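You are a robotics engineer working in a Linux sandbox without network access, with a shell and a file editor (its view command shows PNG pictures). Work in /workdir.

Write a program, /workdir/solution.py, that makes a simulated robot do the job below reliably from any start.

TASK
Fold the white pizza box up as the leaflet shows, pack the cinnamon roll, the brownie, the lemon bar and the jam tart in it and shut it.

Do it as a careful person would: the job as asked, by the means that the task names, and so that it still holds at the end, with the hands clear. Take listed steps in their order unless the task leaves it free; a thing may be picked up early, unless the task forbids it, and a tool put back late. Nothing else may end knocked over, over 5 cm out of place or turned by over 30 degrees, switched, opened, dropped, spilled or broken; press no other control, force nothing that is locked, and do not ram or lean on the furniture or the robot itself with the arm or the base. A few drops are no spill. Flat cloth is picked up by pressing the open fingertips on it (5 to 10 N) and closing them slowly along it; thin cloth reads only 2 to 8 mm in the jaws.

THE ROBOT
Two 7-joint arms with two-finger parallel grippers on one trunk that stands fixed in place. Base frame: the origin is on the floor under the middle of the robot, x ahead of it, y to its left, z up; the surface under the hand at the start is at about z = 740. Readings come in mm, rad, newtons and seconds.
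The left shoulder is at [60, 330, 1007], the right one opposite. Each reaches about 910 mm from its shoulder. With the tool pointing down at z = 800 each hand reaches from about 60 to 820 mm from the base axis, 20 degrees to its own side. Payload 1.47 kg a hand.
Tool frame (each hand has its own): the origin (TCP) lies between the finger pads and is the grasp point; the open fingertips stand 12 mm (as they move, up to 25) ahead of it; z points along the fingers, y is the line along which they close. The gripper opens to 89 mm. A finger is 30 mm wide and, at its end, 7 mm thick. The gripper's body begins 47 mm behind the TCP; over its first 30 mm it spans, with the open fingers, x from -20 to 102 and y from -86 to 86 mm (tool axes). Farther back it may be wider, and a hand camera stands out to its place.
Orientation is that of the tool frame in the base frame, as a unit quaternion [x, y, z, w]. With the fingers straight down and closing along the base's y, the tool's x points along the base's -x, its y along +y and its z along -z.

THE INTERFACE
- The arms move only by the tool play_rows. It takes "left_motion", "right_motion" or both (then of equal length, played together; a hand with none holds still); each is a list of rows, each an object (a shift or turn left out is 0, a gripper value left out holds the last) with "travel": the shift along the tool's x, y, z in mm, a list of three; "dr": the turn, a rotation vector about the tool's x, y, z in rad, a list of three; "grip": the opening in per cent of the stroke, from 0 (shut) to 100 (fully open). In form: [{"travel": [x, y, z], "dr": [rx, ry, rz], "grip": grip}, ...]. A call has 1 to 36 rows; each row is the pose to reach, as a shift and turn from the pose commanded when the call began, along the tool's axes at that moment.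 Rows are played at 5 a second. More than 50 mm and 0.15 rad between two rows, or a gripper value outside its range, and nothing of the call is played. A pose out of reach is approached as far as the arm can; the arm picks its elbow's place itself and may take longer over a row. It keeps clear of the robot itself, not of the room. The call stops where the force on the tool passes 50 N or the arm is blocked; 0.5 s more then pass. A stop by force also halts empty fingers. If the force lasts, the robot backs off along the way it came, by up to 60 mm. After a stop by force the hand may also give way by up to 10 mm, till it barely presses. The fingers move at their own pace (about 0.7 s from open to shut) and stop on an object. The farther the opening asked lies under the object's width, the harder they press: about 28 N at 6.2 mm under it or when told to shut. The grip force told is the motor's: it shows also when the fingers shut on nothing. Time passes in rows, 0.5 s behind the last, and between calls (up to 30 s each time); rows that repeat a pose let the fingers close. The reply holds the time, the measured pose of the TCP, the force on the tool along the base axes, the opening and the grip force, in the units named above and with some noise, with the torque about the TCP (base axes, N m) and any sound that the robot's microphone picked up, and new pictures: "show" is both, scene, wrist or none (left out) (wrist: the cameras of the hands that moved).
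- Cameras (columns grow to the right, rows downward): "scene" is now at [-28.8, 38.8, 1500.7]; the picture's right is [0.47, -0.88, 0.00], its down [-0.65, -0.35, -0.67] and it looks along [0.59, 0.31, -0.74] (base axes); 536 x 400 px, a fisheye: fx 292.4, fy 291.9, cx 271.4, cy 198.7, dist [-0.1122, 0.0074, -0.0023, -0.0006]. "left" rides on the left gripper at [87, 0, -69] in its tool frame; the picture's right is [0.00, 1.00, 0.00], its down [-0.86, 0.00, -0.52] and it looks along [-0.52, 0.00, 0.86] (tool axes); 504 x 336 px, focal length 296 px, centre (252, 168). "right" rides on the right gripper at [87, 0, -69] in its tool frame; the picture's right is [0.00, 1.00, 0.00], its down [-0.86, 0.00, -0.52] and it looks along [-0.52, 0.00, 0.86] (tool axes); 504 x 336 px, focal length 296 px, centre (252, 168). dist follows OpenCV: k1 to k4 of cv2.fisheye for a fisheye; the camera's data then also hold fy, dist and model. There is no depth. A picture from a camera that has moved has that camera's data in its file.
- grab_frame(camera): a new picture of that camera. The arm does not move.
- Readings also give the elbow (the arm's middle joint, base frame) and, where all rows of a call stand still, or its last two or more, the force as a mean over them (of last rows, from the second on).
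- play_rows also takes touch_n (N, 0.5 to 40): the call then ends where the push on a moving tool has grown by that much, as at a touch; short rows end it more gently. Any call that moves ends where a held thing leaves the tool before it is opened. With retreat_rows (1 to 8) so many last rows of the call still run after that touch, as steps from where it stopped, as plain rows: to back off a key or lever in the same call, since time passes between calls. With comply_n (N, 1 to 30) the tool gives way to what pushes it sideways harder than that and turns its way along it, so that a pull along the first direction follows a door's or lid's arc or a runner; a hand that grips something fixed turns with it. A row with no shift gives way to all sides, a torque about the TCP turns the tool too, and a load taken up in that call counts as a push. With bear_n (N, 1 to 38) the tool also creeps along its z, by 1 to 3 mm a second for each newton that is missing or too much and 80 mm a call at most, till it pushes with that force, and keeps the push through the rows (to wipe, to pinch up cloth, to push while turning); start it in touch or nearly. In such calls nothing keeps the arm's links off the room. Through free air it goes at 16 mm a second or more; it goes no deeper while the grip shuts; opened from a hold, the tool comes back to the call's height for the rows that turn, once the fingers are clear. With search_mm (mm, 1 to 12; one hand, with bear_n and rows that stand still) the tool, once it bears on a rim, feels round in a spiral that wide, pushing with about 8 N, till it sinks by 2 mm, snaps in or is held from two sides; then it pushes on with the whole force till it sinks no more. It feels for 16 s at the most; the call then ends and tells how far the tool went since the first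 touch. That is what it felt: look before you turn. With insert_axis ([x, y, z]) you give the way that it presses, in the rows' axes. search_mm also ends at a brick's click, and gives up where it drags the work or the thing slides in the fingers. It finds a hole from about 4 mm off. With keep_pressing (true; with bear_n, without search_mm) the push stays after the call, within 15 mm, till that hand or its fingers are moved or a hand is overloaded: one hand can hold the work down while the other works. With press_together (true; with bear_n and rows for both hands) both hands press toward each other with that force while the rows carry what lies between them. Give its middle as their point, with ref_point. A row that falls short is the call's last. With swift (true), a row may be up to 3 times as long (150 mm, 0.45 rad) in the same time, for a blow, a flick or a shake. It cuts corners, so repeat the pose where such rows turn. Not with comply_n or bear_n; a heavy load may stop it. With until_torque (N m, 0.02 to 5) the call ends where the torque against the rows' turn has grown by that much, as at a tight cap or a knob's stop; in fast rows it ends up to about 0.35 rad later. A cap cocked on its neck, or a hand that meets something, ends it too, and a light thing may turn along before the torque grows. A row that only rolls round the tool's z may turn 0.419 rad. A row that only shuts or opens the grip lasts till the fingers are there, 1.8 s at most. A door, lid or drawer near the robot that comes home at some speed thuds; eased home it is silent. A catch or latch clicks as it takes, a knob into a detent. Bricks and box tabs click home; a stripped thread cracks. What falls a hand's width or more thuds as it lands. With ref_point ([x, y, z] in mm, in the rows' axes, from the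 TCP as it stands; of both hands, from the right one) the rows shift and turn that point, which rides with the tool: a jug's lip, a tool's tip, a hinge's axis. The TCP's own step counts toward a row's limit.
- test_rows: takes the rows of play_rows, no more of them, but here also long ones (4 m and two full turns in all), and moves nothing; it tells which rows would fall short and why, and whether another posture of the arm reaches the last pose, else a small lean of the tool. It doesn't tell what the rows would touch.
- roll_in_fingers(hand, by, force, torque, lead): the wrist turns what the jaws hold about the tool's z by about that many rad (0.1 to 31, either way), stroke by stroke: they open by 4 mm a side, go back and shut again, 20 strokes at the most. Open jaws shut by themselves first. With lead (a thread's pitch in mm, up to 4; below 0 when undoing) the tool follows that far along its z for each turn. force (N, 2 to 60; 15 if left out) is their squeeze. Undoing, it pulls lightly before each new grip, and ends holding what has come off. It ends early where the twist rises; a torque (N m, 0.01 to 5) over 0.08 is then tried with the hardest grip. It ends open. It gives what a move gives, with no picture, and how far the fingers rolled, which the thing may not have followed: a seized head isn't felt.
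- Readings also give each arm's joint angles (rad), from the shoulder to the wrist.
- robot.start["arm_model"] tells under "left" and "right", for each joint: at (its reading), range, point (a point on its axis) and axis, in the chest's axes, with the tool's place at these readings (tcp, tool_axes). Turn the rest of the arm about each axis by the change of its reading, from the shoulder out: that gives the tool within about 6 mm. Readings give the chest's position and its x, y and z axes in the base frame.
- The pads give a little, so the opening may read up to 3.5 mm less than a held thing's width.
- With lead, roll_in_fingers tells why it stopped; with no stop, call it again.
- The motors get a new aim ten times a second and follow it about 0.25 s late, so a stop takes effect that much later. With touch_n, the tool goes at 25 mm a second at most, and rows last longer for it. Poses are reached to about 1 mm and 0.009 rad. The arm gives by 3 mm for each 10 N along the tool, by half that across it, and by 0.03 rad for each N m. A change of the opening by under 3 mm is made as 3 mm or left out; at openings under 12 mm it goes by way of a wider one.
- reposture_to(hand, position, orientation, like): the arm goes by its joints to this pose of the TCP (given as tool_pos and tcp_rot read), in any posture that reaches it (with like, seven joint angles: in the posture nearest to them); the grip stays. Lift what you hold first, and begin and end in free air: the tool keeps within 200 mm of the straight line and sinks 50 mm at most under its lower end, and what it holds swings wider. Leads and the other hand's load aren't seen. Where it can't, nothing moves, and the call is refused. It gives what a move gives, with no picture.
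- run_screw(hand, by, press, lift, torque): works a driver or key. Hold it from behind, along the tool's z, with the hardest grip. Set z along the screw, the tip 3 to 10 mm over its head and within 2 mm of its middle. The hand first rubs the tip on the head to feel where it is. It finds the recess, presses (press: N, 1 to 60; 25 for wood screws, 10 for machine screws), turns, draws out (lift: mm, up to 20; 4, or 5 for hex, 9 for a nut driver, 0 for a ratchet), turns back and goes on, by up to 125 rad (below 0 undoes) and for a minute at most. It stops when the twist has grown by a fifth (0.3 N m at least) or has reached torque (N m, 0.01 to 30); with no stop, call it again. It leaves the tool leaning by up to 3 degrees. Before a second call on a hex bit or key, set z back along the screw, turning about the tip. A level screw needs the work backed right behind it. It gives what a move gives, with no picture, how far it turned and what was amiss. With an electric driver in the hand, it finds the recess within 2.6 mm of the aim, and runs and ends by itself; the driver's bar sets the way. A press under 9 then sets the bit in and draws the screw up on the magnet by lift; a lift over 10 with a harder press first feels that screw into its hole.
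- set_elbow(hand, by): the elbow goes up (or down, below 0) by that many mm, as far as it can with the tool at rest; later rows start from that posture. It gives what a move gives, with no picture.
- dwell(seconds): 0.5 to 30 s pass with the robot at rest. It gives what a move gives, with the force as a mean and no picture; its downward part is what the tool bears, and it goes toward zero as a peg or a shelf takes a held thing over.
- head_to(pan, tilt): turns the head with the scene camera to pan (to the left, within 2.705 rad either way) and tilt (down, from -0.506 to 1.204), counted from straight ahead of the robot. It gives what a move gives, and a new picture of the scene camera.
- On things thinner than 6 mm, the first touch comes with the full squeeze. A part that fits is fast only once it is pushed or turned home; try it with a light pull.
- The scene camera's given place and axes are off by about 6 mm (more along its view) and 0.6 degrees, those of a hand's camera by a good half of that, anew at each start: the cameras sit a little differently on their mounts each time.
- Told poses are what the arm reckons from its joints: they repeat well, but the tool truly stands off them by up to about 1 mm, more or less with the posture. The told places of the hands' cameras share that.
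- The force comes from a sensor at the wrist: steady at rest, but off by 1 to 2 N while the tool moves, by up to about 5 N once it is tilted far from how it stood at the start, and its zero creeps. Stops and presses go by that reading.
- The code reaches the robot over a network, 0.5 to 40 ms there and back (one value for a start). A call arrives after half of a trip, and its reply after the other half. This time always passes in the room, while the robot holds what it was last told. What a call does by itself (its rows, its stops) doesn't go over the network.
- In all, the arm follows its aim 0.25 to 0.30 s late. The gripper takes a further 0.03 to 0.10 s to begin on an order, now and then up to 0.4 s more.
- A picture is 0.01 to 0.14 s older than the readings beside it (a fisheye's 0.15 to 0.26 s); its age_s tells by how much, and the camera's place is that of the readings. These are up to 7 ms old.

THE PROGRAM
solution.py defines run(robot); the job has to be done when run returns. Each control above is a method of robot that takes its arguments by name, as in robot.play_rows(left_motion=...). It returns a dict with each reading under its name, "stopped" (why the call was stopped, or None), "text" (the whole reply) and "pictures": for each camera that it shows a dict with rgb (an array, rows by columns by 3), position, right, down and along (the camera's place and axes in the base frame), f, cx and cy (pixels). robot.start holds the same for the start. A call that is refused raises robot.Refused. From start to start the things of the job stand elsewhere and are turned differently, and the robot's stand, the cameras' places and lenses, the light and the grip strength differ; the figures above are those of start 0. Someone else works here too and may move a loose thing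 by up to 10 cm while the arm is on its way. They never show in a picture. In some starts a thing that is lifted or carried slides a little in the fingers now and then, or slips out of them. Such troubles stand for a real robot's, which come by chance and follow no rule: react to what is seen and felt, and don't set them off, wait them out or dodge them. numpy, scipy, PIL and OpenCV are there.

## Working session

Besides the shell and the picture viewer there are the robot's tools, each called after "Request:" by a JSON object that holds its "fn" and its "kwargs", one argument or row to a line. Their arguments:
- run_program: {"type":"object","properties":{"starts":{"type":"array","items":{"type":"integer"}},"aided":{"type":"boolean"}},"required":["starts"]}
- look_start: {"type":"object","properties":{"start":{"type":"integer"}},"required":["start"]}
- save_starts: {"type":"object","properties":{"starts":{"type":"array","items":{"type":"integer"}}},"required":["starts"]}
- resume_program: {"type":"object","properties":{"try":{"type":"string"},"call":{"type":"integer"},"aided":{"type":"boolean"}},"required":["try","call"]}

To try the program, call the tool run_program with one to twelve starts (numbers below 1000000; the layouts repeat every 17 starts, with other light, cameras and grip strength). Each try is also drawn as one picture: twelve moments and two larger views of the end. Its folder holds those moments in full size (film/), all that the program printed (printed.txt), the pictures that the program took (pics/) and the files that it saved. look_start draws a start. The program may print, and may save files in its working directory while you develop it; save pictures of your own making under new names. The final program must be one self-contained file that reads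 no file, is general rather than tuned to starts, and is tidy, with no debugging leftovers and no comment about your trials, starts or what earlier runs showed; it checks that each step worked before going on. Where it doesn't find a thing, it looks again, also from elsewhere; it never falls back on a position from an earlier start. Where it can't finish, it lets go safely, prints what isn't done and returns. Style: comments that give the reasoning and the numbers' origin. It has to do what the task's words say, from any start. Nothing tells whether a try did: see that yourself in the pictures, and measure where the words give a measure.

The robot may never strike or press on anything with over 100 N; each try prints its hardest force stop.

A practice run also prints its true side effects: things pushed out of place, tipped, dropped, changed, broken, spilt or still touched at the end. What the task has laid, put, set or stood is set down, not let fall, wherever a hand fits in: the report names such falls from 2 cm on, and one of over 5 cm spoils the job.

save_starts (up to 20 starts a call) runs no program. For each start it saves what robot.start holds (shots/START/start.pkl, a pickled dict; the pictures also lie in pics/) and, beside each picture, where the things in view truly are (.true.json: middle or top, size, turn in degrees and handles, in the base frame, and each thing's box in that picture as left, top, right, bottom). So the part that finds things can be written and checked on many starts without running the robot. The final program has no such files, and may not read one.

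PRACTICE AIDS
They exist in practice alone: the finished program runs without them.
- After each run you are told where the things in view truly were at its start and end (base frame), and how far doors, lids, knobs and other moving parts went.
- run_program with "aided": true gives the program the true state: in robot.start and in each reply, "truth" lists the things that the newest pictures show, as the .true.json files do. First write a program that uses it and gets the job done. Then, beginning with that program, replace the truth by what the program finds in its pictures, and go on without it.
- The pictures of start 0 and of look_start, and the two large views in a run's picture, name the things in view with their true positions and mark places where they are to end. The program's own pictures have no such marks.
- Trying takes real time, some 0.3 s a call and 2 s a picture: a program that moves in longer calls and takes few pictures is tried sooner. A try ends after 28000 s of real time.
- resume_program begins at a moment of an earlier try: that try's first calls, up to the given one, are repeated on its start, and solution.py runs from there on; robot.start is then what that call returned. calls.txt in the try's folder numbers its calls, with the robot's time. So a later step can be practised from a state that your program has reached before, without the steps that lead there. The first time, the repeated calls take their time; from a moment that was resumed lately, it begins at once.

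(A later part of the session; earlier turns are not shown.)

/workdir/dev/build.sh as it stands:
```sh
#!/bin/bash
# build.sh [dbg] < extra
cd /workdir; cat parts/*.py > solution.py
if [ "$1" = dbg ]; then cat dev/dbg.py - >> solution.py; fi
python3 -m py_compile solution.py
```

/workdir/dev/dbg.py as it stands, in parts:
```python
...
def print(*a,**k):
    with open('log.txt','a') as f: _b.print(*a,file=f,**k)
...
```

```bash
cd /workdir; cat parts/50_fold*
```

```text
# ---------------------------------------------------------------- folding

def lid_point(wall, lid, s, n):
    """(v, z) of the point s mm along the lid and n mm off its inner side, with back wall and lid at these angles."""
    return (86.6 + 46.7 * cosd(wall) + s * cosd(wall + lid) - n * sind(wall + lid),
            1.3 + 46.7 * sind(wall) + s * sind(wall + lid) + n * cosd(wall + lid))


class Folding(Bench):
    """The leaflet's folds. A crease that is held for 7 s keeps about 0.6 of its angle, so each is folded too far."""

    # crease (u, v, way out), panel's length, folding hand with its spin and sideways lean, angles (wanted, least);
    # the holder's spot, lean and brace
    FLAPS = {"near side": ((-81.4, -10, 180), 47.5, RIGHT, -90, 14, (92, 80), (40, 15), (20, 20), (-1.25, 0)),
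             "far side": ((81.4, 10, 0), 47.5, LEFT, 270, 14, (93, 80), (-25, -15), (-8, -28), (1, 0)),
             "near wing": ((-76.5, 218, 180), 39.5, LEFT, 90, -14, (92, 85), (5, 178), (2, -29), (-1.8, 0.2)),
             "far wing": ((76.5, 225, 0), 39.5, LEFT, 270, 14, (92, 85), (-15, 180), (-8, -28), (1, 0)),
             "flap": ((0, 297, 90), 39, LEFT, 90, 0, (75, 60), (0, 180), (0, -28), (0, 1))}

    @staticmethod
    def pad(crease, spin):
        """Poses of the outer finger's pad, x mm out from a crease and z mm up, with the fingers apart."""
        side = -0.5 * np.sign(sind(spin))
        return lambda x, z, lean, y=0, roll=0, width=36: crease.pose((x, y, z), spin, width, (lean, roll), side * width)

    def lift_edge(self, hand, crease, spin, length):
        """No finger gets under flat card. So a pad presses against the panel's edge and takes it up by friction.
        The crease gives at about 15 degrees; from 35 the edge sinks back to a height that lets the finger under.
        Gives the crease where it was felt to lie."""
        H, out, pad = self.hands, crease.axes[:, 0], self.pad(crease, spin)
        for _ in range(3):
            H.move(hand, [pad(length + 9, 25, 6), pad(length + 7, 2, 6)], 150)
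            H.move(hand, [pad(length + 7, 1, 6)] * 3 + [pad(length + 2, 1, 6)], 15, push=(2, -UP))
            reach = (H.tip(hand) - H.arm[hand].points[0]) * (1, 1, 0)
            H.bear(hand, 12, -out - UP * (0.1 + 0.2 * out @ reach / np.linalg.norm(reach)), 1.2)
            x, _, z = crease.local(H.tip(hand, -18 * np.sign(sind(spin))))
            if abs(x - length) > 8:
                raise Trouble("the finger misses the card's edge")
            # in short rows: the pad loses the edge in a brisk start
            H.move(hand, [pad(x + length * (cosd(a) - 1), z + length * sind(a), 6) for a in np.linspace(3, 35, 10)],
                   push=(12, -out - 0.3 * UP))
            held = H.force(hand) @ out > 2
            H.move(hand, [H.pose(hand, out * 25)], 80)
            if held:
                return crease.sub(x - length + 1.3, 0, 0)  # pad and arm give by 1.3 mm under this push
        raise Trouble("the card's edge slips off the finger")

    def fold_flap(self, name):
        H, box = self.hands, self.box
        where, length, hand, spin, roll, (wanted, least), *holding = self.FLAPS[name]
        over = wanted / 0.6

        def act():
            nonlocal over
            if box.angle[name] > 45:
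                over = min(over + (wanted - box.angle[name]) / 0.6, 165)
            self.hold(RIGHT if hand == LEFT else LEFT, *holding,
                      box.frame.sub(*where).pose((length + 10, 60 * np.sign(roll), 120), spin, 36, (6, 0)),
                      190 if hand == RIGHT else 180)
            crease = box.frame.sub(*where)
            if box.angle[name] < 20:
                crease = self.lift_edge(hand, crease, spin, length)
            pad, r = self.pad(crease, spin), 0.76 * length
            at = lambda a, r, lean=20, roll=0, width=36: pad(r * cosd(a) + 1.3 * sind(a), 1.3 + r * sind(a) - 1.3 * cosd(a),
                                                             lean, 0, roll, width)
            H.move(hand, [pad(length + 12, 25, 14), pad(length + 6, 3.5, 20)], 80)
            if H.move(hand, [pad(length - 3, 3.5, 20), at(15, length - 6)], touch_n=10):
                raise Trouble("the finger does not get under the card")
            # toward the end the hand leans away from the holder, and the inner finger draws in
            H.move(hand, [at(30, length - 8), at(45, r + 2), at(65, r)]
                   + [at(85 + (over - 85) * k / 4, r, 19 - k, roll * (k + 1) / 5, 33.6 - 2.4 * k) for k in range(5)], 50)
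            H.wait(7)
            box.angle[name] = wanted
            if name.endswith("side"):  # its ears have pressed on the flat walls and stay bent outward
                box.angle.update({name.replace("side", ear): -9.0 for ear in ("front ear", "back ear")})
            H.move(hand, [at(min(125, over - 10), r, 20, roll * 0.7, 24), at(90, r, 20, roll * 0.7, 30),
                          pad(15, length + 12, 15, 0, roll * 0.7), pad(30, length + 50, 6, roll * 1.4, roll * 0.35)], 100)

        def done():
            self.locate(30 if abs(where[1]) < 50 else 170, [name])
            return box.angle[name] >= least

        self.insist("Folding the " + name, act, done)

    def fold_ears(self, end):
        """Shut fingers sweep each ear of the front or back end round its upright crease, into the tray."""
        H, box = self.hands, self.box
        sv, hand, holder = (1, LEFT, RIGHT) if end == "back" else (-1, RIGHT, LEFT)
        ears = {"%s %s ear" % (side, end): su for side, su in (("far", 1), ("near", -1))[::sv]}
        at = lambda su, inward, past, z=20: box.frame.pose((su * (87 - inward), sv * (83.3 + past), z), 180, 0, (0, sv * 12))
        # the back ears are to spring against their wall; the front ones have to stay square, or the rising wall lifts them
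        sweep = [(-12, 50), (9, 42), (22, 26), (34, 10), (39, -8), (36, -20)] + [(32, -26)] * (end == "front")

        def act():
            self.hold(holder, (0, -52 * sv), (0, -15 * sv), (0, min(sv, 0)), at(sv, -32, 52, 110))
            for name, su in ears.items():
                if box.angle[name] < 50:
                    H.move(hand, [at(su, -55, 52, 80), at(su, -55, 52)])
                    H.move(hand, [at(su, *p) for p in sweep], 70)
                    H.wait(2.5)
                    box.angle[name] = 80
                    H.move(hand, [at(su, 45, -5), at(su, 45, 5, 85)], 150)

        def done():
            self.locate(60 * sv, ears)
            return all(box.angle[name] >= 50 for name in ears)

        self.insist("Folding the %s ears" % end, act, done)

    def pinch_card(self, hand, above, pose):
        """Come down astride a standing panel and take it between the fingers."""
        H = self.hands
        H.move(hand, [above])
        if H.move(hand, [pose], touch_n=5):
            raise Trouble("the %s hand comes down on the card" % hand)
        H.grip(hand, 0, 5)
        if not 1.5 < H.opening(hand) < 6:
            raise Trouble("the %s hand has no card between its fingers" % hand)

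    def crease_front(self):
        """Lifted by its far edge, the front wall might give at any of its three creases. So it is held
        down, and the tray is tipped up by a side instead; set down again, the tray leaves the wall aslant."""
        H, box = self.hands, self.box

        def side(a, width, n=22):
            slant = 90 - box.angle["far side"]
            place, axes, _ = box.frame.pose((81.4 + n * sind(slant), 40, n * cosd(slant)), 270, width, (slant, 24))
            hinge, tip = box.frame.world((0, -86.6, CARD / 2)), turn(box.frame.axes[:, 0], a)
            return hinge + tip @ (place - hinge), tip @ axes, width

        def act():
            self.hold(RIGHT, (0, -128), (0, -24), (0, 0), side(0, 30, 120), 190)
            self.pinch_card(LEFT, side(0, 30, 65), side(0, 30))
            H.move(LEFT, [side(a, 0) for a in range(7, 50, 7)], 80)
            H.wait(3)
            box.angle["front wall"] = 20.0
            # held down any longer, the wall would be bent flat again
            H.move(LEFT, [side(a, 0) for a in (42, 35, 27)], 80)
            back = -self.braced.pop(RIGHT)
            H.move(RIGHT, [H.pose(RIGHT, back + 8 * UP), H.pose(RIGHT, box.frame.axes @ (0, -85, 70))], 150)
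            H.move(LEFT, [side(a, 0) for a in (20, 13, 6, 1)], 80)
            H.grip(LEFT, 30, 3)
            H.move(LEFT, [side(0, 30, 80)])

        def done():
            self.locate(0, ["front wall"])
            return box.angle["front wall"] > 9

        self.insist("Creasing the front wall", act, done)

    def lock_front(self):
        """Raise the front wall, roll its upper half over the ears, and press its tabs into the floor's slots."""
        H, box = self.hands, self.box
        panels = ("front wall", "wall top", "inner wall")

        def act():
            self.hold(LEFT, (0, 55), (0, 15), (0, -1), box.frame.pose((0, -190, 120), 180, 0, (0, -6)))
            self.square_sides()
            crease = box.frame.sub(0, -86.6, -90)
            self.roll_over(crease)
            box.angle.update(dict.fromkeys(panels, 90.0))
            self.lock_tabs(crease)

        def done():
            self.locate(0, panels[:1])
            return H.clicks >= clicks + 2 and box.angle["front wall"] > 83

        clicks = H.clicks
        self.insist("Locking the front wall", act, done)
        box.locked = {*panels, "near side", "far side", "near front ear", "far front ear"}
        box.angle.update(dict.fromkeys(box.locked, 89.5))

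    def square_sides(self):
        """Sides that lean out hold their ears too high for the wall to go over. Pushed upright, they stay so."""
        H, box = self.hands, self.box
        for su, name in ((1, "far side"), (-1, "near side")):
            # the finger's edge, 15 mm from its middle, comes against the card
            at = lambda out, z: box.frame.pose((su * (81.4 + CARD / 2 + 15 + out), -50, z), 180, 0, (0, -12))
            H.move(RIGHT, [at(25, 100), at(25, 36)])
            H.move(RIGHT, [at(8, 36), at(-2, 36), at(-2, 36)], 50)
            H.move(RIGHT, [at(20, 36), at(20, 100)])
            box.angle[name] = 87.0

    def roll_over(self, crease):
        H = self.hands
        # the pad of the finger inside the tray, s mm in from the crease
        inner = lambda s, z, width=0, lean=0: crease.pose((-s, 0, z), -90, width, (lean, 0), -width / 2)
        H.move(RIGHT, [inner(-120, 100, 0, 10), inner(-120, 60, 0, 14), inner(-118, 8, 0, 20)])
        # shut fingers push the wall upright against the ears, then bend its upper half over them
        H.move(RIGHT, [inner(-r * cosd(a), r * sind(a), 0, lean) for a, r, lean in
                       ((5, 100, 20), (15, 88, 20), (30, 80, 20), (48, 76, 16), (65, 76, 12), (81, 80, 8), (96, 86, 8))], 70)
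        H.move(RIGHT, [inner(24, 83, 0, 8), inner(34, 74, 0, 8), inner(31, 66, 0, 5), inner(33, 55)], 40)
        # the outer finger goes back over the wall and keeps it upright while the inner one takes the card down
        H.move(RIGHT, [inner(32, 54, 4), inner(32, 53, 40)], 15)
        H.move(RIGHT, [inner(36, 42, 42), inner(38, 28, 44), inner(36, 18, 41), inner(30, 9, 35, -3), inner(24, 6, 29, -5)], 30)
        self.pinch(crease, 18, ((-5, 8, 7), (0, 7, 8), (5, 5, 9), (10, 4, 10), (5, 3, 10), (0, 3, 10)))
        H.move(RIGHT, [inner(16, 10, 26)])

    def pinch(self, crease, width, rocking):
        """Squeeze the double wall at its foot and rock it, so that the tabs scrape along to their slots."""
        poses = [(*crease.pose((-s, 0, z), -90, width, (lean, 0))[:2], 0) for lean, s, z in rocking]
        self.hands.move(RIGHT, poses[:1] * 5 + [pose for pose in poses[1:] for _ in range(2)], 30)

    def lock_tabs(self, crease):
        H = self.hands
        at = lambda s, z, width: crease.pose((-s, 0, z), -90, width)
        clicks = H.clicks
        for _ in range(3):
            H.move(RIGHT, [at(3, 7, 26)], 80)
            self.pinch(crease, 12, ((0, 3, 7), (0, 0, 7), (-4, 1, 7), (-8, 2, 6), (0, 3, 7)))
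            H.move(RIGHT, [at(3, 7, 26)] * 2 + [at(3, 75, 26), at(4, 75, 0), at(4, 75, 0), at(4, 55, 0)])
            for newtons in (8, 20):
                H.bear(RIGHT, newtons, -UP, 1.4)
            H.move(RIGHT, [at(4, 75, 0), at(3, 75, 26), at(3, 75, 26)])
            if H.clicks >= clicks + 2:
                return

    def raise_lid(self):
        """The right hand holds the tray by its side, the left takes the lid up by a wing. Let go, the lid sinks back half way."""
        H, box = self.hands, self.box
        side = lambda z: box.frame.pose((-81.4, -42, z), 90, 24, (0, -26))
        wing = lambda a, width, n=19: box.frame.pose((76, *lid_point(a, 0, 80, n)), 90, width, (0, 52 - a))

        def act():
            for hand, pose in ((LEFT, wing(0, 26, 110)), (RIGHT, side(110))):
                H.swing(hand, pose)
                H.grip(hand, pose[2], 1)
            self.pinch_card(RIGHT, side(65), side(20))
            self.pinch_card(LEFT, wing(0, 26, 60), wing(0, 26))
            H.move(LEFT, [wing(a, 0) for a in range(12, 97, 12)], 100)
            H.wait(7)
            box.angle.update({"back wall": 39.0, "lid": 9.0})
            H.move(LEFT, [wing(a, 0) for a in (84, 72, 62, 54)], 100)
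            H.grip(LEFT, 26, 2)
            H.move(LEFT, [wing(54, 26, 70), H.pose(LEFT, 120 * UP)])

        def done():
            self.locate(30, ["back wall"])
            return box.angle["back wall"] > 22

        self.insist("Raising the lid", act, done)

    def choose_place(self, wish, extra):
        """Room is needed for the card, for a finger at the points `extra`, and higher up for the hand beyond the far side."""
        outline = self.box.footprint()
        high = [(175, v) for v in range(-140, 340, 20)] + [(u, 380) for u in (-60, 0, 60, 120)]
        self.place = self.table.best_place(wish, np.vstack([outline, extra]), np.array(high))

    def fold(self):
        self.survey()
        # there the tray lies midway in the reach of both hands
        self.choose_place((430, 180), [(-20, -210), (20, -210)])
        self.bring()
        self.calibrate()
        self.fold_flap("near side")
        self.fold_flap("far side")
        self.fold_ears("back")
        self.fold_ears("front")
        self.crease_front()
        self.lock_front()
        # the right hand has to reach the tray's far corner with its fingers straight down
        if np.linalg.norm((self.place.world((35, 40, 0)) - self.hands.arm[RIGHT].points[0])[:2]) > 690:
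            self.choose_place((430, 135), [(-90, -105), (0, -105), (90, -105)])
        for name in ("near wing", "far wing", "flap"):
            self.fold_flap(name)
        self.raise_lid()
        self.place = None  # from here on no panel lies flat to slide it by
```

```bash
cd /workdir; cat parts/60_pack* parts/70_shut* parts/90_run*; cat dev/dbg.py; cat dev/sum.sh; cat dev/res.sh
```

```text
# ---------------------------------------------------------------- packing

class Packing(Folding):
    """The right hand takes each pastry to a corner of the tray."""

    # Place (u, v) and spin of the hand. The square ones go to the back, where the lid leaves room for a
    # finger; in front the fingers stand on the diagonal, clear of both walls.
    SLOTS = {"cinnamon roll": (33, -33, -135), "brownie": (33, 36, 0), "lemon bar": (-33, 36, 0), "jam tart": (-33, -33, -45)}
    STANDS = ((600, -170), (420, -170), (560, 150), (380, 150), (520, -430))  # from these the camera covers the arm's reach
    LOW, HIGH = 9, 70  # fingertips over the table: just clear of the tin's rim, and with a pastry clear of the walls

    def __init__(self, robot):
        super().__init__(robot)
        self.pastries = pastries()

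    def seek(self, pastry):
        """Find the pastry, first where it was last seen, and note the others that are in view."""
        last = [(pastry.frame.origin, 250)] if pastry.frame else []
        for stand, height in last + [(stand, 380) for stand in self.STANDS]:
            view = self.look(RIGHT, stand, height)
            if pastry in [p for p in self.pastries if p.find(view, stand, 0.7 * height)]:
                return
        raise Trouble("the %s is not to be seen" % pastry.name)

    def plan_carry(self, pastry, width):
        """The hand's places (x, y, spin) from pastry to slot, with most room for the fingers and for the camera."""
        box, (u, v, slot_spin) = self.box, self.SLOTS[pastry.name]
        card = box.edges(box.frame, box.angle, UP)[0]
        around = np.vstack([p.outline() for p in self.pastries if p is not pastry and p.frame] + [card[card[:, 2] > TABLE + 20]])
        spins = pastry.frame.yaw + vec(*pastry.facets) if pastry.facets else np.arange(0, 360, 10)
        plans = []
        for first in -(-spins % 360):
            x, y, z = np.abs(Frame(*pastry.frame.origin, first).local(around)).T
            # a finger is 30 mm wide; it is 10 mm thick beside a pastry and 17 mm at the height of a wall
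            thick = np.where(z > 20, 17, 10)
            gap = np.hypot(np.maximum(x - 15, 0), np.maximum(np.abs(y - (width + thick) / 2) - thick / 2, 0)).min()
            for last in box.frame.yaw + slot_spin + vec(0, -180):
                way = np.linspace((*pastry.frame.origin[:2], first), (*box.frame.world((u, v, 0))[:2], last), 6)
                camera = way[:, :2] - 102 * np.stack([cosd(way[:, 2]), sind(way[:, 2])], 1)
                ends = [self.hands.arm[RIGHT].posture(ROOM.pose((*end[:2], self.LOW), end[2])) for end in way[[0, -1]]]
                if gap > 0 and min(first, last) > -290 and all(end is not None for end in ends):
                    plans.append((min(gap, 10) + min(self.table.room(camera, True).min(), 20) - abs(first - last) / 90, way))
        if not plans:
            raise Trouble("there is no room to grip the %s" % pastry.name)
        return max(plans, key=lambda plan: plan[0])[1]

    def grip_softly(self, pastry):
        """Under 1.5 N a pastry stays behind, and from 7 N it keeps a dent. The fingers take no small
        steps, so they open again before each tighter try."""
        H = self.hands
        place, axes, wide = H.pose(RIGHT)
        pose = lambda width: (place + axes[:, 2] * (finger_reach(wide) - finger_reach(width)), axes, width)
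        for step in range(3, 8):
            width = pastry.size[0] - pastry.give * step / 3
            H.move(RIGHT, [pose(width)] * 5)
            if H.squeeze(RIGHT) > 2:
                return width
            H.move(RIGHT, [pose(pastry.size[0] + 4)] * 2)
        raise Trouble("the fingers find nothing between them")

    def carry(self, pastry):
        H = self.hands
        at = lambda place, z, width: ROOM.pose((*place[:2], z), place[2], width)
        self.seek(pastry)
        wide = pastry.size[0] + 10
        way = self.plan_carry(pastry, wide)
        H.swing(RIGHT, at(way[0], 130, wide))
        H.move(RIGHT, [at(way[0], 110, wide), at(way[0], 50, wide)])
        # a last look, since it may have been moved meanwhile
        if not pastry.find(self.view(RIGHT), way[0], 14, 0.5) or np.linalg.norm(pastry.frame.origin[:2] - way[0, :2]) > 7:
            raise Trouble("it is no longer where it was")
        if H.move(RIGHT, [at(way[0], self.LOW, wide)], 20, touch_n=3):
            raise Trouble("a finger comes down on something")
        width = self.grip_softly(pastry)
        H.carrying = True
        # if something is in the way at its slot, it goes back to where it was
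        for route in (way, way[::-1]):
            H.move(RIGHT, [at(route[0], self.HIGH, width)], 80)
            H.move(RIGHT, [at(place, self.HIGH, width) for place in route[1:]], 150)
            if H.squeeze(RIGHT) < 1.2:
                raise Trouble("it has slipped out of the fingers")
            H.move(RIGHT, [at(route[-1], self.LOW - 2, width)], 20, touch_n=3)
            height = H.tip(RIGHT)[2] - TABLE
            if height < self.LOW + 14:  # by that much it may have slid down in the fingers
                break
        H.carrying = False
        H.move(RIGHT, [at(route[-1], height, pastry.size[0] + 5)] * 4)

    def in_tray(self):
        """The pastries that are seen at their slots."""
        box = self.box
        view = self.look(RIGHT, box.frame.world((0, 10, 0)), 300)
        if box.fit([view]) < 0.6:
            self.park(RIGHT)
            self.locate()
            self.park(LEFT)
            view = self.look(RIGHT, box.frame.world((0, 10, 0)), 300)
        return [p for p in self.pastries if p.find(view, box.frame.origin, 70)
                and np.abs(box.frame.local(p.frame.origin)[:2] - self.SLOTS[p.name][:2]).max() < 9]

    def pack(self):
        self.park(LEFT)
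        tries, packed = dict.fromkeys(self.pastries, 5), []
        while len(packed) < len(self.pastries):
            missing = [p for p in self.pastries if p not in packed]
            pastry = next((p for p in missing if tries[p]), None)
            if pastry is None:
                raise Trouble("still outside the box: " + ", ".join(p.name for p in missing))
            tries[pastry] -= 1
            try:
                self.carry(pastry)
                packed.append(pastry)
            except Trouble as trouble:
                print("Packing the %s: %s" % (pastry.name, trouble))
            self.hands.carrying = False
            self.let_go(RIGHT)
            packed = [p for p in self.in_tray() if p in packed]
        self.park(RIGHT)


# ---------------------------------------------------------------- shutting

class Job(Packing):

    def swing_lid_over(self):
        """The left hand's shut fingers push the lid up from behind and over; the right hand keeps the tray from sliding."""
        H, box = self.hands, self.box
        behind = lambda v, z, lean: box.frame.pose((0, v, z), 180, 0, (0, lean), 6)
        blade = lambda wall, lid, lean, s: behind(*lid_point(wall, lid, s, -CARD / 2), lean)
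        stop = lambda v, z, lean: box.frame.pose((0, v, z), 180, 0, (0, lean))
        for hand, pose in ((LEFT, behind(340, 260, 30)), (RIGHT, stop(-130, 130, -25))):
            H.swing(hand, pose)
            H.grip(hand, 0, 4)
        H.move(RIGHT, [stop(-130, 70, -25), stop(-105, 42, -40), stop(-93, 38, -40)], 120)
        start = min(28, box.angle["back wall"] - 10)
        H.move(LEFT, [behind(335, 200, 35), blade(start, 0, 50, 205), blade(start + 2, 0, 50, 145)])
        H.move(LEFT, [blade(42, 8, 50, 142), blade(52, 14, 50, 130), blade(57, 18, 52, 100)], 80)
        # sliding down toward the lid's crease, the finger stands the back wall up before that crease gives
        H.move(LEFT, [blade(62, 14, 55, 66), blade(75, 14, 50, 58), blade(90, 18, 42, 50), blade(92, 30, 32, 46),
                      blade(92, 42, 25, 44)], 30)
        H.move(LEFT, [blade(90, 55, 22, 52), blade(90, 66, 20, 68)], 20)

    def tuck_flap(self):
        """The left hand spreads over lid and back wall and lowers the lid, while the right one steers the flap in."""
        H, box = self.hands, self.box
        finger_on_lid = lambda v, z, lean, width: box.frame.pose((0, v, z), 180, width, (0, lean), width / 2)

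        def span(ajar):
            # one fingertip on the lid, the other behind the back wall at a height of 36 mm
            v, z = lid_point(90, 90 - ajar, 78, -CARD / 2)
            return finger_on_lid(v, z, np.degrees(np.arctan2(z - 36, 88.2 - v)), np.hypot(z - 36, 88.2 - v))

        def flap(ajar, angle, deeper):
            # the finger's back on the flap, 24 mm from its crease
            v, z = lid_point(90, 90 - ajar, 163.7, 0)
            slope = angle - ajar
            point = (0, v - 24 * cosd(slope) - CARD / 2 * sind(slope) + deeper, z - 24 * sind(slope) + CARD / 2 * cosd(slope))
            return box.frame.pose(point, 180, 0, (0, -25), -6)

        front = lambda v, z, lean=-20: box.frame.pose((0, v, z), 180, 0, (0, lean))
        spot = lid_point(90, 66, 70, -CARD / 2)
        H.move(LEFT, [finger_on_lid(*spot, 19, width) for width in (0, 40, 86)], 40)
        H.move(LEFT, [finger_on_lid(*spot, 32, 86), span(24)], 30)
        H.move(RIGHT, [front(-125, 60, -35), flap(24, 70, -22)], 80)
        H.move(RIGHT, [flap(24, 70, 0), flap(24, 85, 4), flap(24, 100, 5), flap(23, 114, 5)], 20)
        H.move_both({RIGHT: [flap(17, 112, 5)], LEFT: [span(17)]}, 20)
        H.move_both({RIGHT: [flap(11, 108, 5)], LEFT: [span(11)]}, 20)
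        H.move_both({RIGHT: [flap(11, 108, -20)], LEFT: [span(9)]}, 20)
        H.move(RIGHT, [front(-95, 100), front(-62, 100)], 60)
        H.move_both({RIGHT: [front(-62, 50)], LEFT: [span(3)]}, 25)
        H.wait(8)
        H.move(RIGHT, [H.pose(RIGHT, box.frame.axes @ (0, -20, 80))], 40)
        H.move(LEFT, [H.pose(LEFT, box.frame.axes @ shift) for shift in ((0, 8, 6), (0, 30, 100))], 40)

    def shut(self):
        box = self.box

        def act():
            self.swing_lid_over()
            self.tuck_flap()

        def white(view, points):
            return sample(view.white, view.project(box.frame.world(points))).mean() > 0

        def done():
            above = self.look(LEFT, box.frame.world((30, 30, 0)), 390)
            if not all(white(above, grid(u - 14, u + 15, v - 14, v + 15, 24, 2)) for u, v, _ in self.SLOTS.values()):
                # a pastry shows: a lid whose flap is not in springs half way back
                box.angle.update({"back wall": 48.0, "lid": 33.0, "flap": 60.0})
                self.locate(30, ["back wall", "lid"])
                return False
            box.angle.update({"back wall": 88.0, "lid": 92.0, "flap": 88.0})
            box.fit([above], rigid=True)
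            # seen from the side, a lid that is 3 degrees ajar shows white over the far side's 50 mm
            aslant = self.look(LEFT, box.frame.world((-150, 0, 0)), 240, 0, (-12,))
            return white(aslant, grid(78, 79, -70, -40, 42, 4)) and not white(aslant, grid(78, 79, -70, -40, 57, 4))

        self.insist("Shutting the lid", act, done)


def run(robot):
    job = Job(robot)
    steps = [("fold the box", job.fold), ("pack the pastries", job.pack), ("shut the box", job.shut)]
    try:
        while steps:
            steps[0][1]()
            steps.pop(0)
        print("The box is folded, packed and shut.")
    except Trouble as trouble:
        print("Stopped: %s. Not done: %s." % (trouble, ", ".join(name for name, _ in steps)))
    for hand in (RIGHT, LEFT):
        try:
            job.let_go(hand)
            job.park(hand)
        except Trouble as trouble:
            print("Taking the %s hand away: %s" % (hand, trouble))

# ======== development only ========
import builtins as _b, time as _t
np.set_printoptions(precision=1, suppress=True, linewidth=170)
def print(*a,**k):
    with open('log.txt','a') as f: _b.print(*a,file=f,**k)
TRUTH={}; FRESH=[]; NCALL=[0]; MINGAP=[999]
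def balls(arm,q,w=0):
    p,R,P,A=arm.forward(np.array(q)); out=[]
    def cap(a,b,r):
        n=int(np.linalg.norm(b-a)/20)+2
        for t in np.linspace(0,1,n): out.append(np.r_[a+(b-a)*t,r])
    A=A/np.linalg.norm(A,axis=1)[:,None]
    f=P[4]+A[4]*((P[3]-P[4])@A[4]); d=(P[4]-f)/np.linalg.norm(P[4]-f)
    cap(P[1],P[2],65); cap(P[3]-A[3]*55,P[3]+A[3]*55,60); cap(P[3],f+d*80,60); cap(f+d*80,P[4],50)
    cap(P[5]-A[5]*35,P[5]+A[5]*35,48); z=R[:,2]
    cap(P[6]-z*105,P[6],45)
    T=lambda *a:p+R@np.array(a,float)
    for y in (-22,0,22): cap(T(0,y,-135),T(0,y,-75),35)
    cap(T(-40,0,-110),T(-40,0,-90),22); cap(T(35,0,-120),T(87,0,-82),10); cap(T(87,0,-82),T(87,0,-82),22)
    tl=finger_reach(w)
    for sy in (-1,1):
        cap(T(0,sy*(w/2+4),tl-12),T(0,sy*(w/2+8),tl-45),15); cap(T(0,sy*(w/2+8),tl-45),T(0,sy*(w*.4+40),tl-70),14)
    return np.array(out)
def gap(a,b):
    d=np.linalg.norm(a[:,None,:3]-b[None,:,:3],axis=2)-a[:,None,3]-b[None,:,3]
    i,j=np.unravel_index(d.argmin(),d.shape); return d[i,j],a[i,:3],b[j,:3]
def take(r):
    t=r.get('truth')
    if t:
        t=t['things'] if isinstance(t,dict) else t
        FRESH[:]=t
        for x in t: TRUTH[x['name'].replace('white pizza box ','')]=x
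_call=Hands.call
CALLER=[None]; GAP=[0]; VERB=[False]; BOX=[None]; HH=[None]
def _dbgcall(self,name,**args):
    import sys
    try: r=_call(self,name,**args)
    except Trouble as e:
        print('   !! refused',name,args.get('hand'),str(e)[:200]); raise
    take(r); HH[0]=self
    if name not in ('grab_frame','test_rows'): NCALL[0]+=1
    f=CALLER[0]
    tag=f'{NCALL[0]} {f.f_code.co_name}:{f.f_lineno}'
    for l in r.get('text','').split('\n'):
        if any(x in l for x in ('short','sound','heard','click','thud','clear of','slid','left the')): print('   !!',tag,l[:130])
    if name!='grab_frame':
        rd=self.reading
        g=gap(*[balls(self.arm[h],rd[h+'_joint angles'],rd[h+'_grip_width']) for h in (LEFT,RIGHT)])
        s=''; GAP[0]=g[0]
        for h in (LEFT,RIGHT):
            if h+'_motion' in args or args.get('hand')==h or np.linalg.norm(self.force(h))>2:
                B=BOX[0] or Frame(0,0,0,0)
                s+=f" {h[0]} tip {B.local(self.tip(h))} F {B.axes.T@self.force(h)} w {self.opening(h)} g {rd[h+'_finger_force']:.0f}"+(f" q {np.array(rd[h+'_joint angles'])}" if name=='reposture_to' else '')
        line=f"{tag} t={rd['time']:.0f} gap {g[0]:.0f}{s} {'STOP '+r['stopped'][:60] if r.get('stopped') else ''}"
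        with open('calls.log','a') as fh: fh.write(line+'\n')
        if VERB[0] or g[0]<5 or (r.get('stopped') and 'as was asked' not in r['stopped']): print('    ',line)
    return r
Hands.call=_dbgcall
def angles(H,tag='',cam='scene'):
    if cam: H.call('grab_frame',camera=cam)
    ab=lambda n:''.join(w[0] for w in n.replace('white pizza box ','').split())
    bx=[(x['centre'],x['yaw'],x['tilt']) for x in FRESH if x['name']=='white pizza box']
    print(f"[{NCALL[0]} t={H.reading['time']:.0f}]",tag,' '.join(f"{ab(x['name'])}={x['now']:.0f}" for x in sorted(FRESH,key=lambda x:x['name']) if 'now' in x),*bx)
PIV={'front wall':(0,-86.6),'back wall':(0,86.6),'left side':(-81.4,0),'right side':(81.4,0)}
def true_frame():
    T={x['name'].replace('white pizza box ',''):x for x in FRESH}
    P=[(PIV[n],T[n]['pivot'][:2]) for n in PIV if n in T]
    if 'white pizza box' in T: P.append(((0,0),T['white pizza box']['centre'][:2]))
    if len(P)<2: return None
    a=np.array([complex(*p[0]) for p in P]); b=np.array([complex(*p[1]) for p in P])
    th=np.angle(((b-b.mean())*np.conj(a-a.mean())).sum()); c=b.mean()-a.mean()*np.exp(1j*th)
    return Frame(c.real,c.imag,740,np.degrees(th))

_fit=Box.fit
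def _dbgfit(self,views,*a,**k):
    import sys
    q=_fit(self,views,*a,**k); BOX[0]=self.frame; who=sys._getframe(1).f_code.co_name
    T=true_frame(); e='' if T is None else f" err {self.frame.origin[:2]-T.origin[:2]} {wrap(self.frame.yaw-T.yaw):.1f}"
    tn={x['name'].replace('white pizza box ','').replace('left','near').replace('right','far').replace('lid wing','wing').replace('lid flap','flap'):x['now'] for x in FRESH if 'now' in x}
    ab=lambda n:''.join(w[0] for w in n.split())
    an=' '.join(f"{ab(n)}={a:.0f}"+(f"/{tn[n]:.0f}" if n in tn else '') for n,a in self.angle.items() if a)
    line=f"[{NCALL[0]} t={HH[0].reading['time']:.0f}] {who} q={q:.2f} {self.frame.origin[:2]} {self.frame.yaw:.1f}{e} {an}"
    with open('calls.log','a') as fh: fh.write(line+'\n')
    LASTFIT[0]=line
    if who in('calibrate',) or VERB[0] or who=='hold' and q<0.65: print(line)
    return q
Box.fit=_dbgfit; LASTFIT=['']
def _after(cls,name):
    f=getattr(cls,name)
    def g(self,*a,**k):
        try: return f(self,*a,**k)
        finally: print(LASTFIT[0])
    setattr(cls,name,g)
_after(Bench,'locate'); _after(Bench,'survey')

import pickle, zlib, base64
def snap(J,what):
    T=J.table; H=J.hands
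    d=dict(frame=(*J.box.frame.origin,J.box.frame.yaw),angle=J.box.angle,locked=J.box.locked,mount=J.mount,past={p.name:p.frame and (*p.frame.origin,p.frame.yaw) for p in getattr(J,'pastries',[])},asked=H.asked,clicks=H.clicks,
           place=J.place and (*J.place.origin,J.place.yaw),edge=T.edge,free=np.minimum(T.free,255).astype(np.uint8),head=np.minimum(T.headroom,255).astype(np.uint8))
    t=H.reading['time']
    open(f"state_{t:.1f}.txt",'w').write(base64.b64encode(zlib.compress(pickle.dumps(d))).decode())
    print(f'--- {what} t={t:.1f}')
def restore(robot,cls):
    take(robot.start); J=cls(robot); d=pickle.loads(zlib.decompress(base64.b64decode(STATE)))
    J.box.frame=BOX[0]=Frame(*d['frame']); J.box.angle=d['angle']; J.box.locked=d.get('locked',set()); J.mount=d['mount']; J.hands.asked=d['asked']; J.hands.clicks=d['clicks']
    J.place=d['place'] and Frame(*d['place']); T=J.table=Table.__new__(Table); T.plane=grid(0,1000,-700,1000,TABLE,5.); T.edge=d['edge']; T.free=d['free'].astype(float); T.headroom=d['head'].astype(float)
    return J,J.hands
_insist=Bench.insist
def _dbginsist(self,what,*a,**k):
    snap(self,what); return _insist(self,what,*a,**k)
Bench.insist=_dbginsist
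WATCH=['front wall','wall top','inner wall']; WATCHED=set(); WCAM=['scene']
_call2=Hands.call
def _watchcall(self,name,**a):
    import sys
    f=sys._getframe(1)
    while f.f_code.co_name in ('move_both','move','bear','wait','swing','grip','view'): f=f.f_back
    CALLER[0]=f
    r=_call2(self,name,**a)
    if name!='grab_frame' and f.f_code.co_name in WATCHED:
        take(self.robot.grab_frame(camera=WCAM[0])); T={x['name'].replace('white pizza box ',''):x for x in FRESH}
        ab=lambda n:''.join(w[0] for w in n.split()); B=BOX[0]; rd=self.reading
        hs=[h for h in (LEFT,RIGHT) if h+'_motion' in a]
        i=lambda v:' '.join(f'{x:.0f}' for x in v)
        print(f"  {f.f_code.co_name}:{f.f_lineno} t={rd['time']:.0f} gap {GAP[0]:.0f}",*[f"{h[0]} [{i(B.local(self.tip(h)))}] F[{i(B.axes.T@self.force(h))}] w{self.opening(h):.0f}" for h in hs],'|',' '.join(f"{ab(n)}={T[n]['now']:.0f}" for n in WATCH if n in T))
    return r
Hands.call=_watchcall

_run=run
def tp(p):
    t=TRUTH[p.name]; return np.array(t['centre'])
_carry=Packing.carry
def _dbgcarry(self,p):
    snap(self,'carry '+p.name); return _carry(self,p)
Packing.carry=_dbgcarry
_gs=Packing.grip_softly
def _dbggs(self,p):
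    w=_gs(self,p); H=self.hands; print(f"  grip {p.name} ask {w:.1f} is {H.opening(RIGHT)} F {H.squeeze(RIGHT)} score {p.score:.2f} off",H.tip(RIGHT)[:2]-tp(p)[:2]); return w
Packing.grip_softly=_dbggs
_it=Packing.in_tray
def _dbgit(self):
    r=_it(self); print('  tray',[(p.name[:3],round(float(p.score),2),*self.box.frame.local(tp(p))[:2].round().tolist()) for p in r]); return r
Packing.in_tray=_dbgit
_init=Bench.__init__; JOB=[None]
def _dbginit(self,r): _init(self,r); JOB[0]=self
Bench.__init__=_dbginit
#!/bin/bash
# sum.sh RUN_PREFIX : the things worth reading in each try's log
for d in /workdir/runs/$1_start*; do echo "== $(basename $d)"; grep -v "^---\|locate q=0.[789]\|locate q=0.6[5-9]\|locate q=1\|survey q=0.[7-9]\|survey q=1\|calibrate q=0.[89]\|calibrate q=1\|hold q=0.[3-9]\|left the tool\|heard: click\|  tray \|  grip " $d/log.txt | sed -E 's/ +/ /g; s/\[ /[/g; s/ \]/]/g; s/ g [0-9]+//g' | cut -c1-${2:-170}; grep "^---" $d/log.txt | sed 's/ t=.*//' | uniq -c | awk '$1>1'; grep -h "Error\|Traceback" $d/printed.txt; awk -v RS='\n' '/^---/{t=$NF; sub("t=","",t); if(p) printf "%d ", t-p; else printf "%d ",t; p=t} END{print ""}' $d/log.txt; done
#!/bin/bash
# res.sh RUN TIME < run-function : build with the state saved at that time; prints the call to resume at
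cd /workdir; (echo "STATE='$(cat runs/$1/state_$2.txt)'"; cat) | dev/build.sh dbg
awk -v t=$2 '$2<=t+0.05{n=$1} END{print "resume",n}' runs/$1/calls.txt
```

View /workdir/start0/pics/000_scene.png

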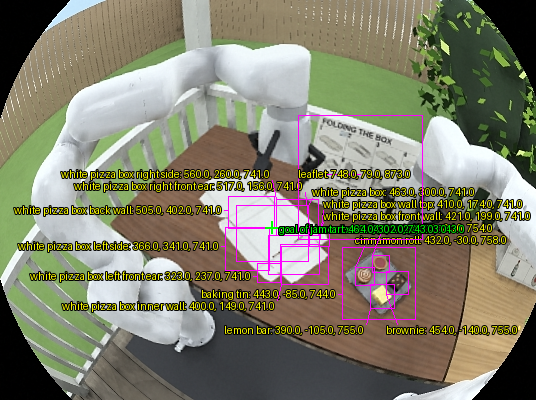

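```bash
cd /workdir; ls pics | head; ls runs | head -30; ls runs/001*/ runs/001*/pics | head -40; ls dev/*.png
```

```text
002_start1
003_start0
004_start2
005_start2
006_start2
007_start2
008_start2
009_start2
010_start2
011_start2
012_start2
013_start6
014_start2
015_start2
016_start2
017_start2
018_start2
019_start2
020_start2
021_start2
022_start2
023_start2
024_start2
025_start2
026_start2
027_start2
028_start2
029_start2
030_start2
031_start2
dev/a.png
dev/b.png
dev/m0.png
dev/m1.pngls: cannot access 'runs/001*/': No such file or directory
ls: cannot access 'runs/001*/pics': No such file or directory
```

```bash
cd /workdir; ls runs/002_start1 runs/002_start1/pics runs/003_start0/pics | head -70; ls shots | head -30; ls shots/0 shots/0/pics; du -sh runs; df -h /workdir | tail -1; nproc
```

```text
runs/002_start1:
pics

runs/002_start1/pics:
000_left.json
000_left.png
000_right.json
000_right.png
000_scene.json
000_scene.png

runs/003_start0/pics:
000_left.json
000_left.png
000_right.json
000_right.png
000_scene.json
000_scene.png
002_left.json
002_left.png
003_left.json
003_left.png
005_left.json
005_left.png
006_left.json
006_left.png
007_left.json
007_left.png
008_left.json
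008_left.png
010_left.json
010_left.png
011_left.json
011_left.png
012_left.json
012_left.png
014_left.json
014_left.png
015_left.json
015_left.png
018_right.json
018_right.png
0
1
10
11
12
13
14
15
16
2
3
4
5
6
7
8
9
shots/0:
pics
start.pkl

shots/0/pics:
000_left.json
000_left.png
000_left.true.json
000_right.json
000_right.png
000_right.true.json
000_scene.json
000_scene.png
000_scene.true.json
1.1G	runs
/dev/vda        252G  2.5G   79G   4% /
2
```

```bash
cd /workdir; python3 - <<'E'
from PIL import Image
import glob
fs=sorted(glob.glob('runs/003_start0/pics/*.png'))
print(fs)
W=Image.new('RGB',(504*4//2,336*4//2))
for i,f in enumerate(fs[:16]):
    W.paste(Image.open(f).resize((252,168)),((i%4)*252,(i//4)*168))
W.save('dev/m0.png')
E
```

```text
['runs/003_start0/pics/000_left.png', 'runs/003_start0/pics/000_right.png', 'runs/003_start0/pics/000_scene.png', 'runs/003_start0/pics/002_left.png', 'runs/003_start0/pics/003_left.png', 'runs/003_start0/pics/005_left.png', 'runs/003_start0/pics/006_left.png', 'runs/003_start0/pics/007_left.png', 'runs/003_start0/pics/008_left.png', 'runs/003_start0/pics/010_left.png', 'runs/003_start0/pics/011_left.png', 'runs/003_start0/pics/012_left.png', 'runs/003_start0/pics/014_left.png', 'runs/003_start0/pics/015_left.png', 'runs/003_start0/pics/018_right.png']
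```

View /workdir/dev/m0.png

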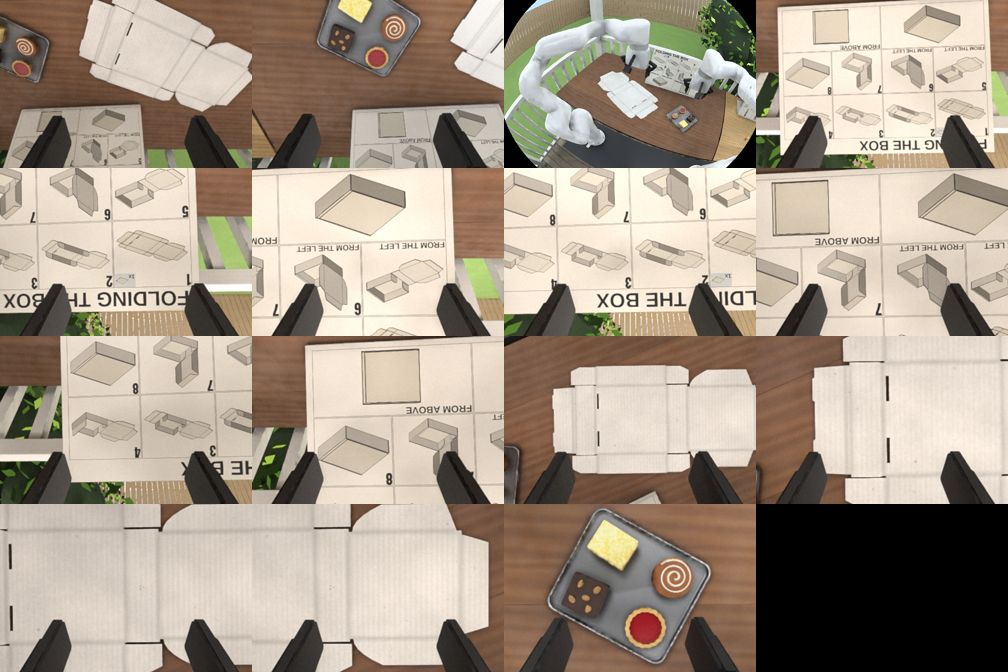

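```bash
cd /workdir; python3 - <<'E'
from PIL import Image
a=Image.open('runs/003_start0/pics/002_left.png').rotate(180).crop((20,20,470,336)).resize((1350,948),Image.LANCZOS)
a.save('dev/a.png')
E
```

```text
(no output)
```

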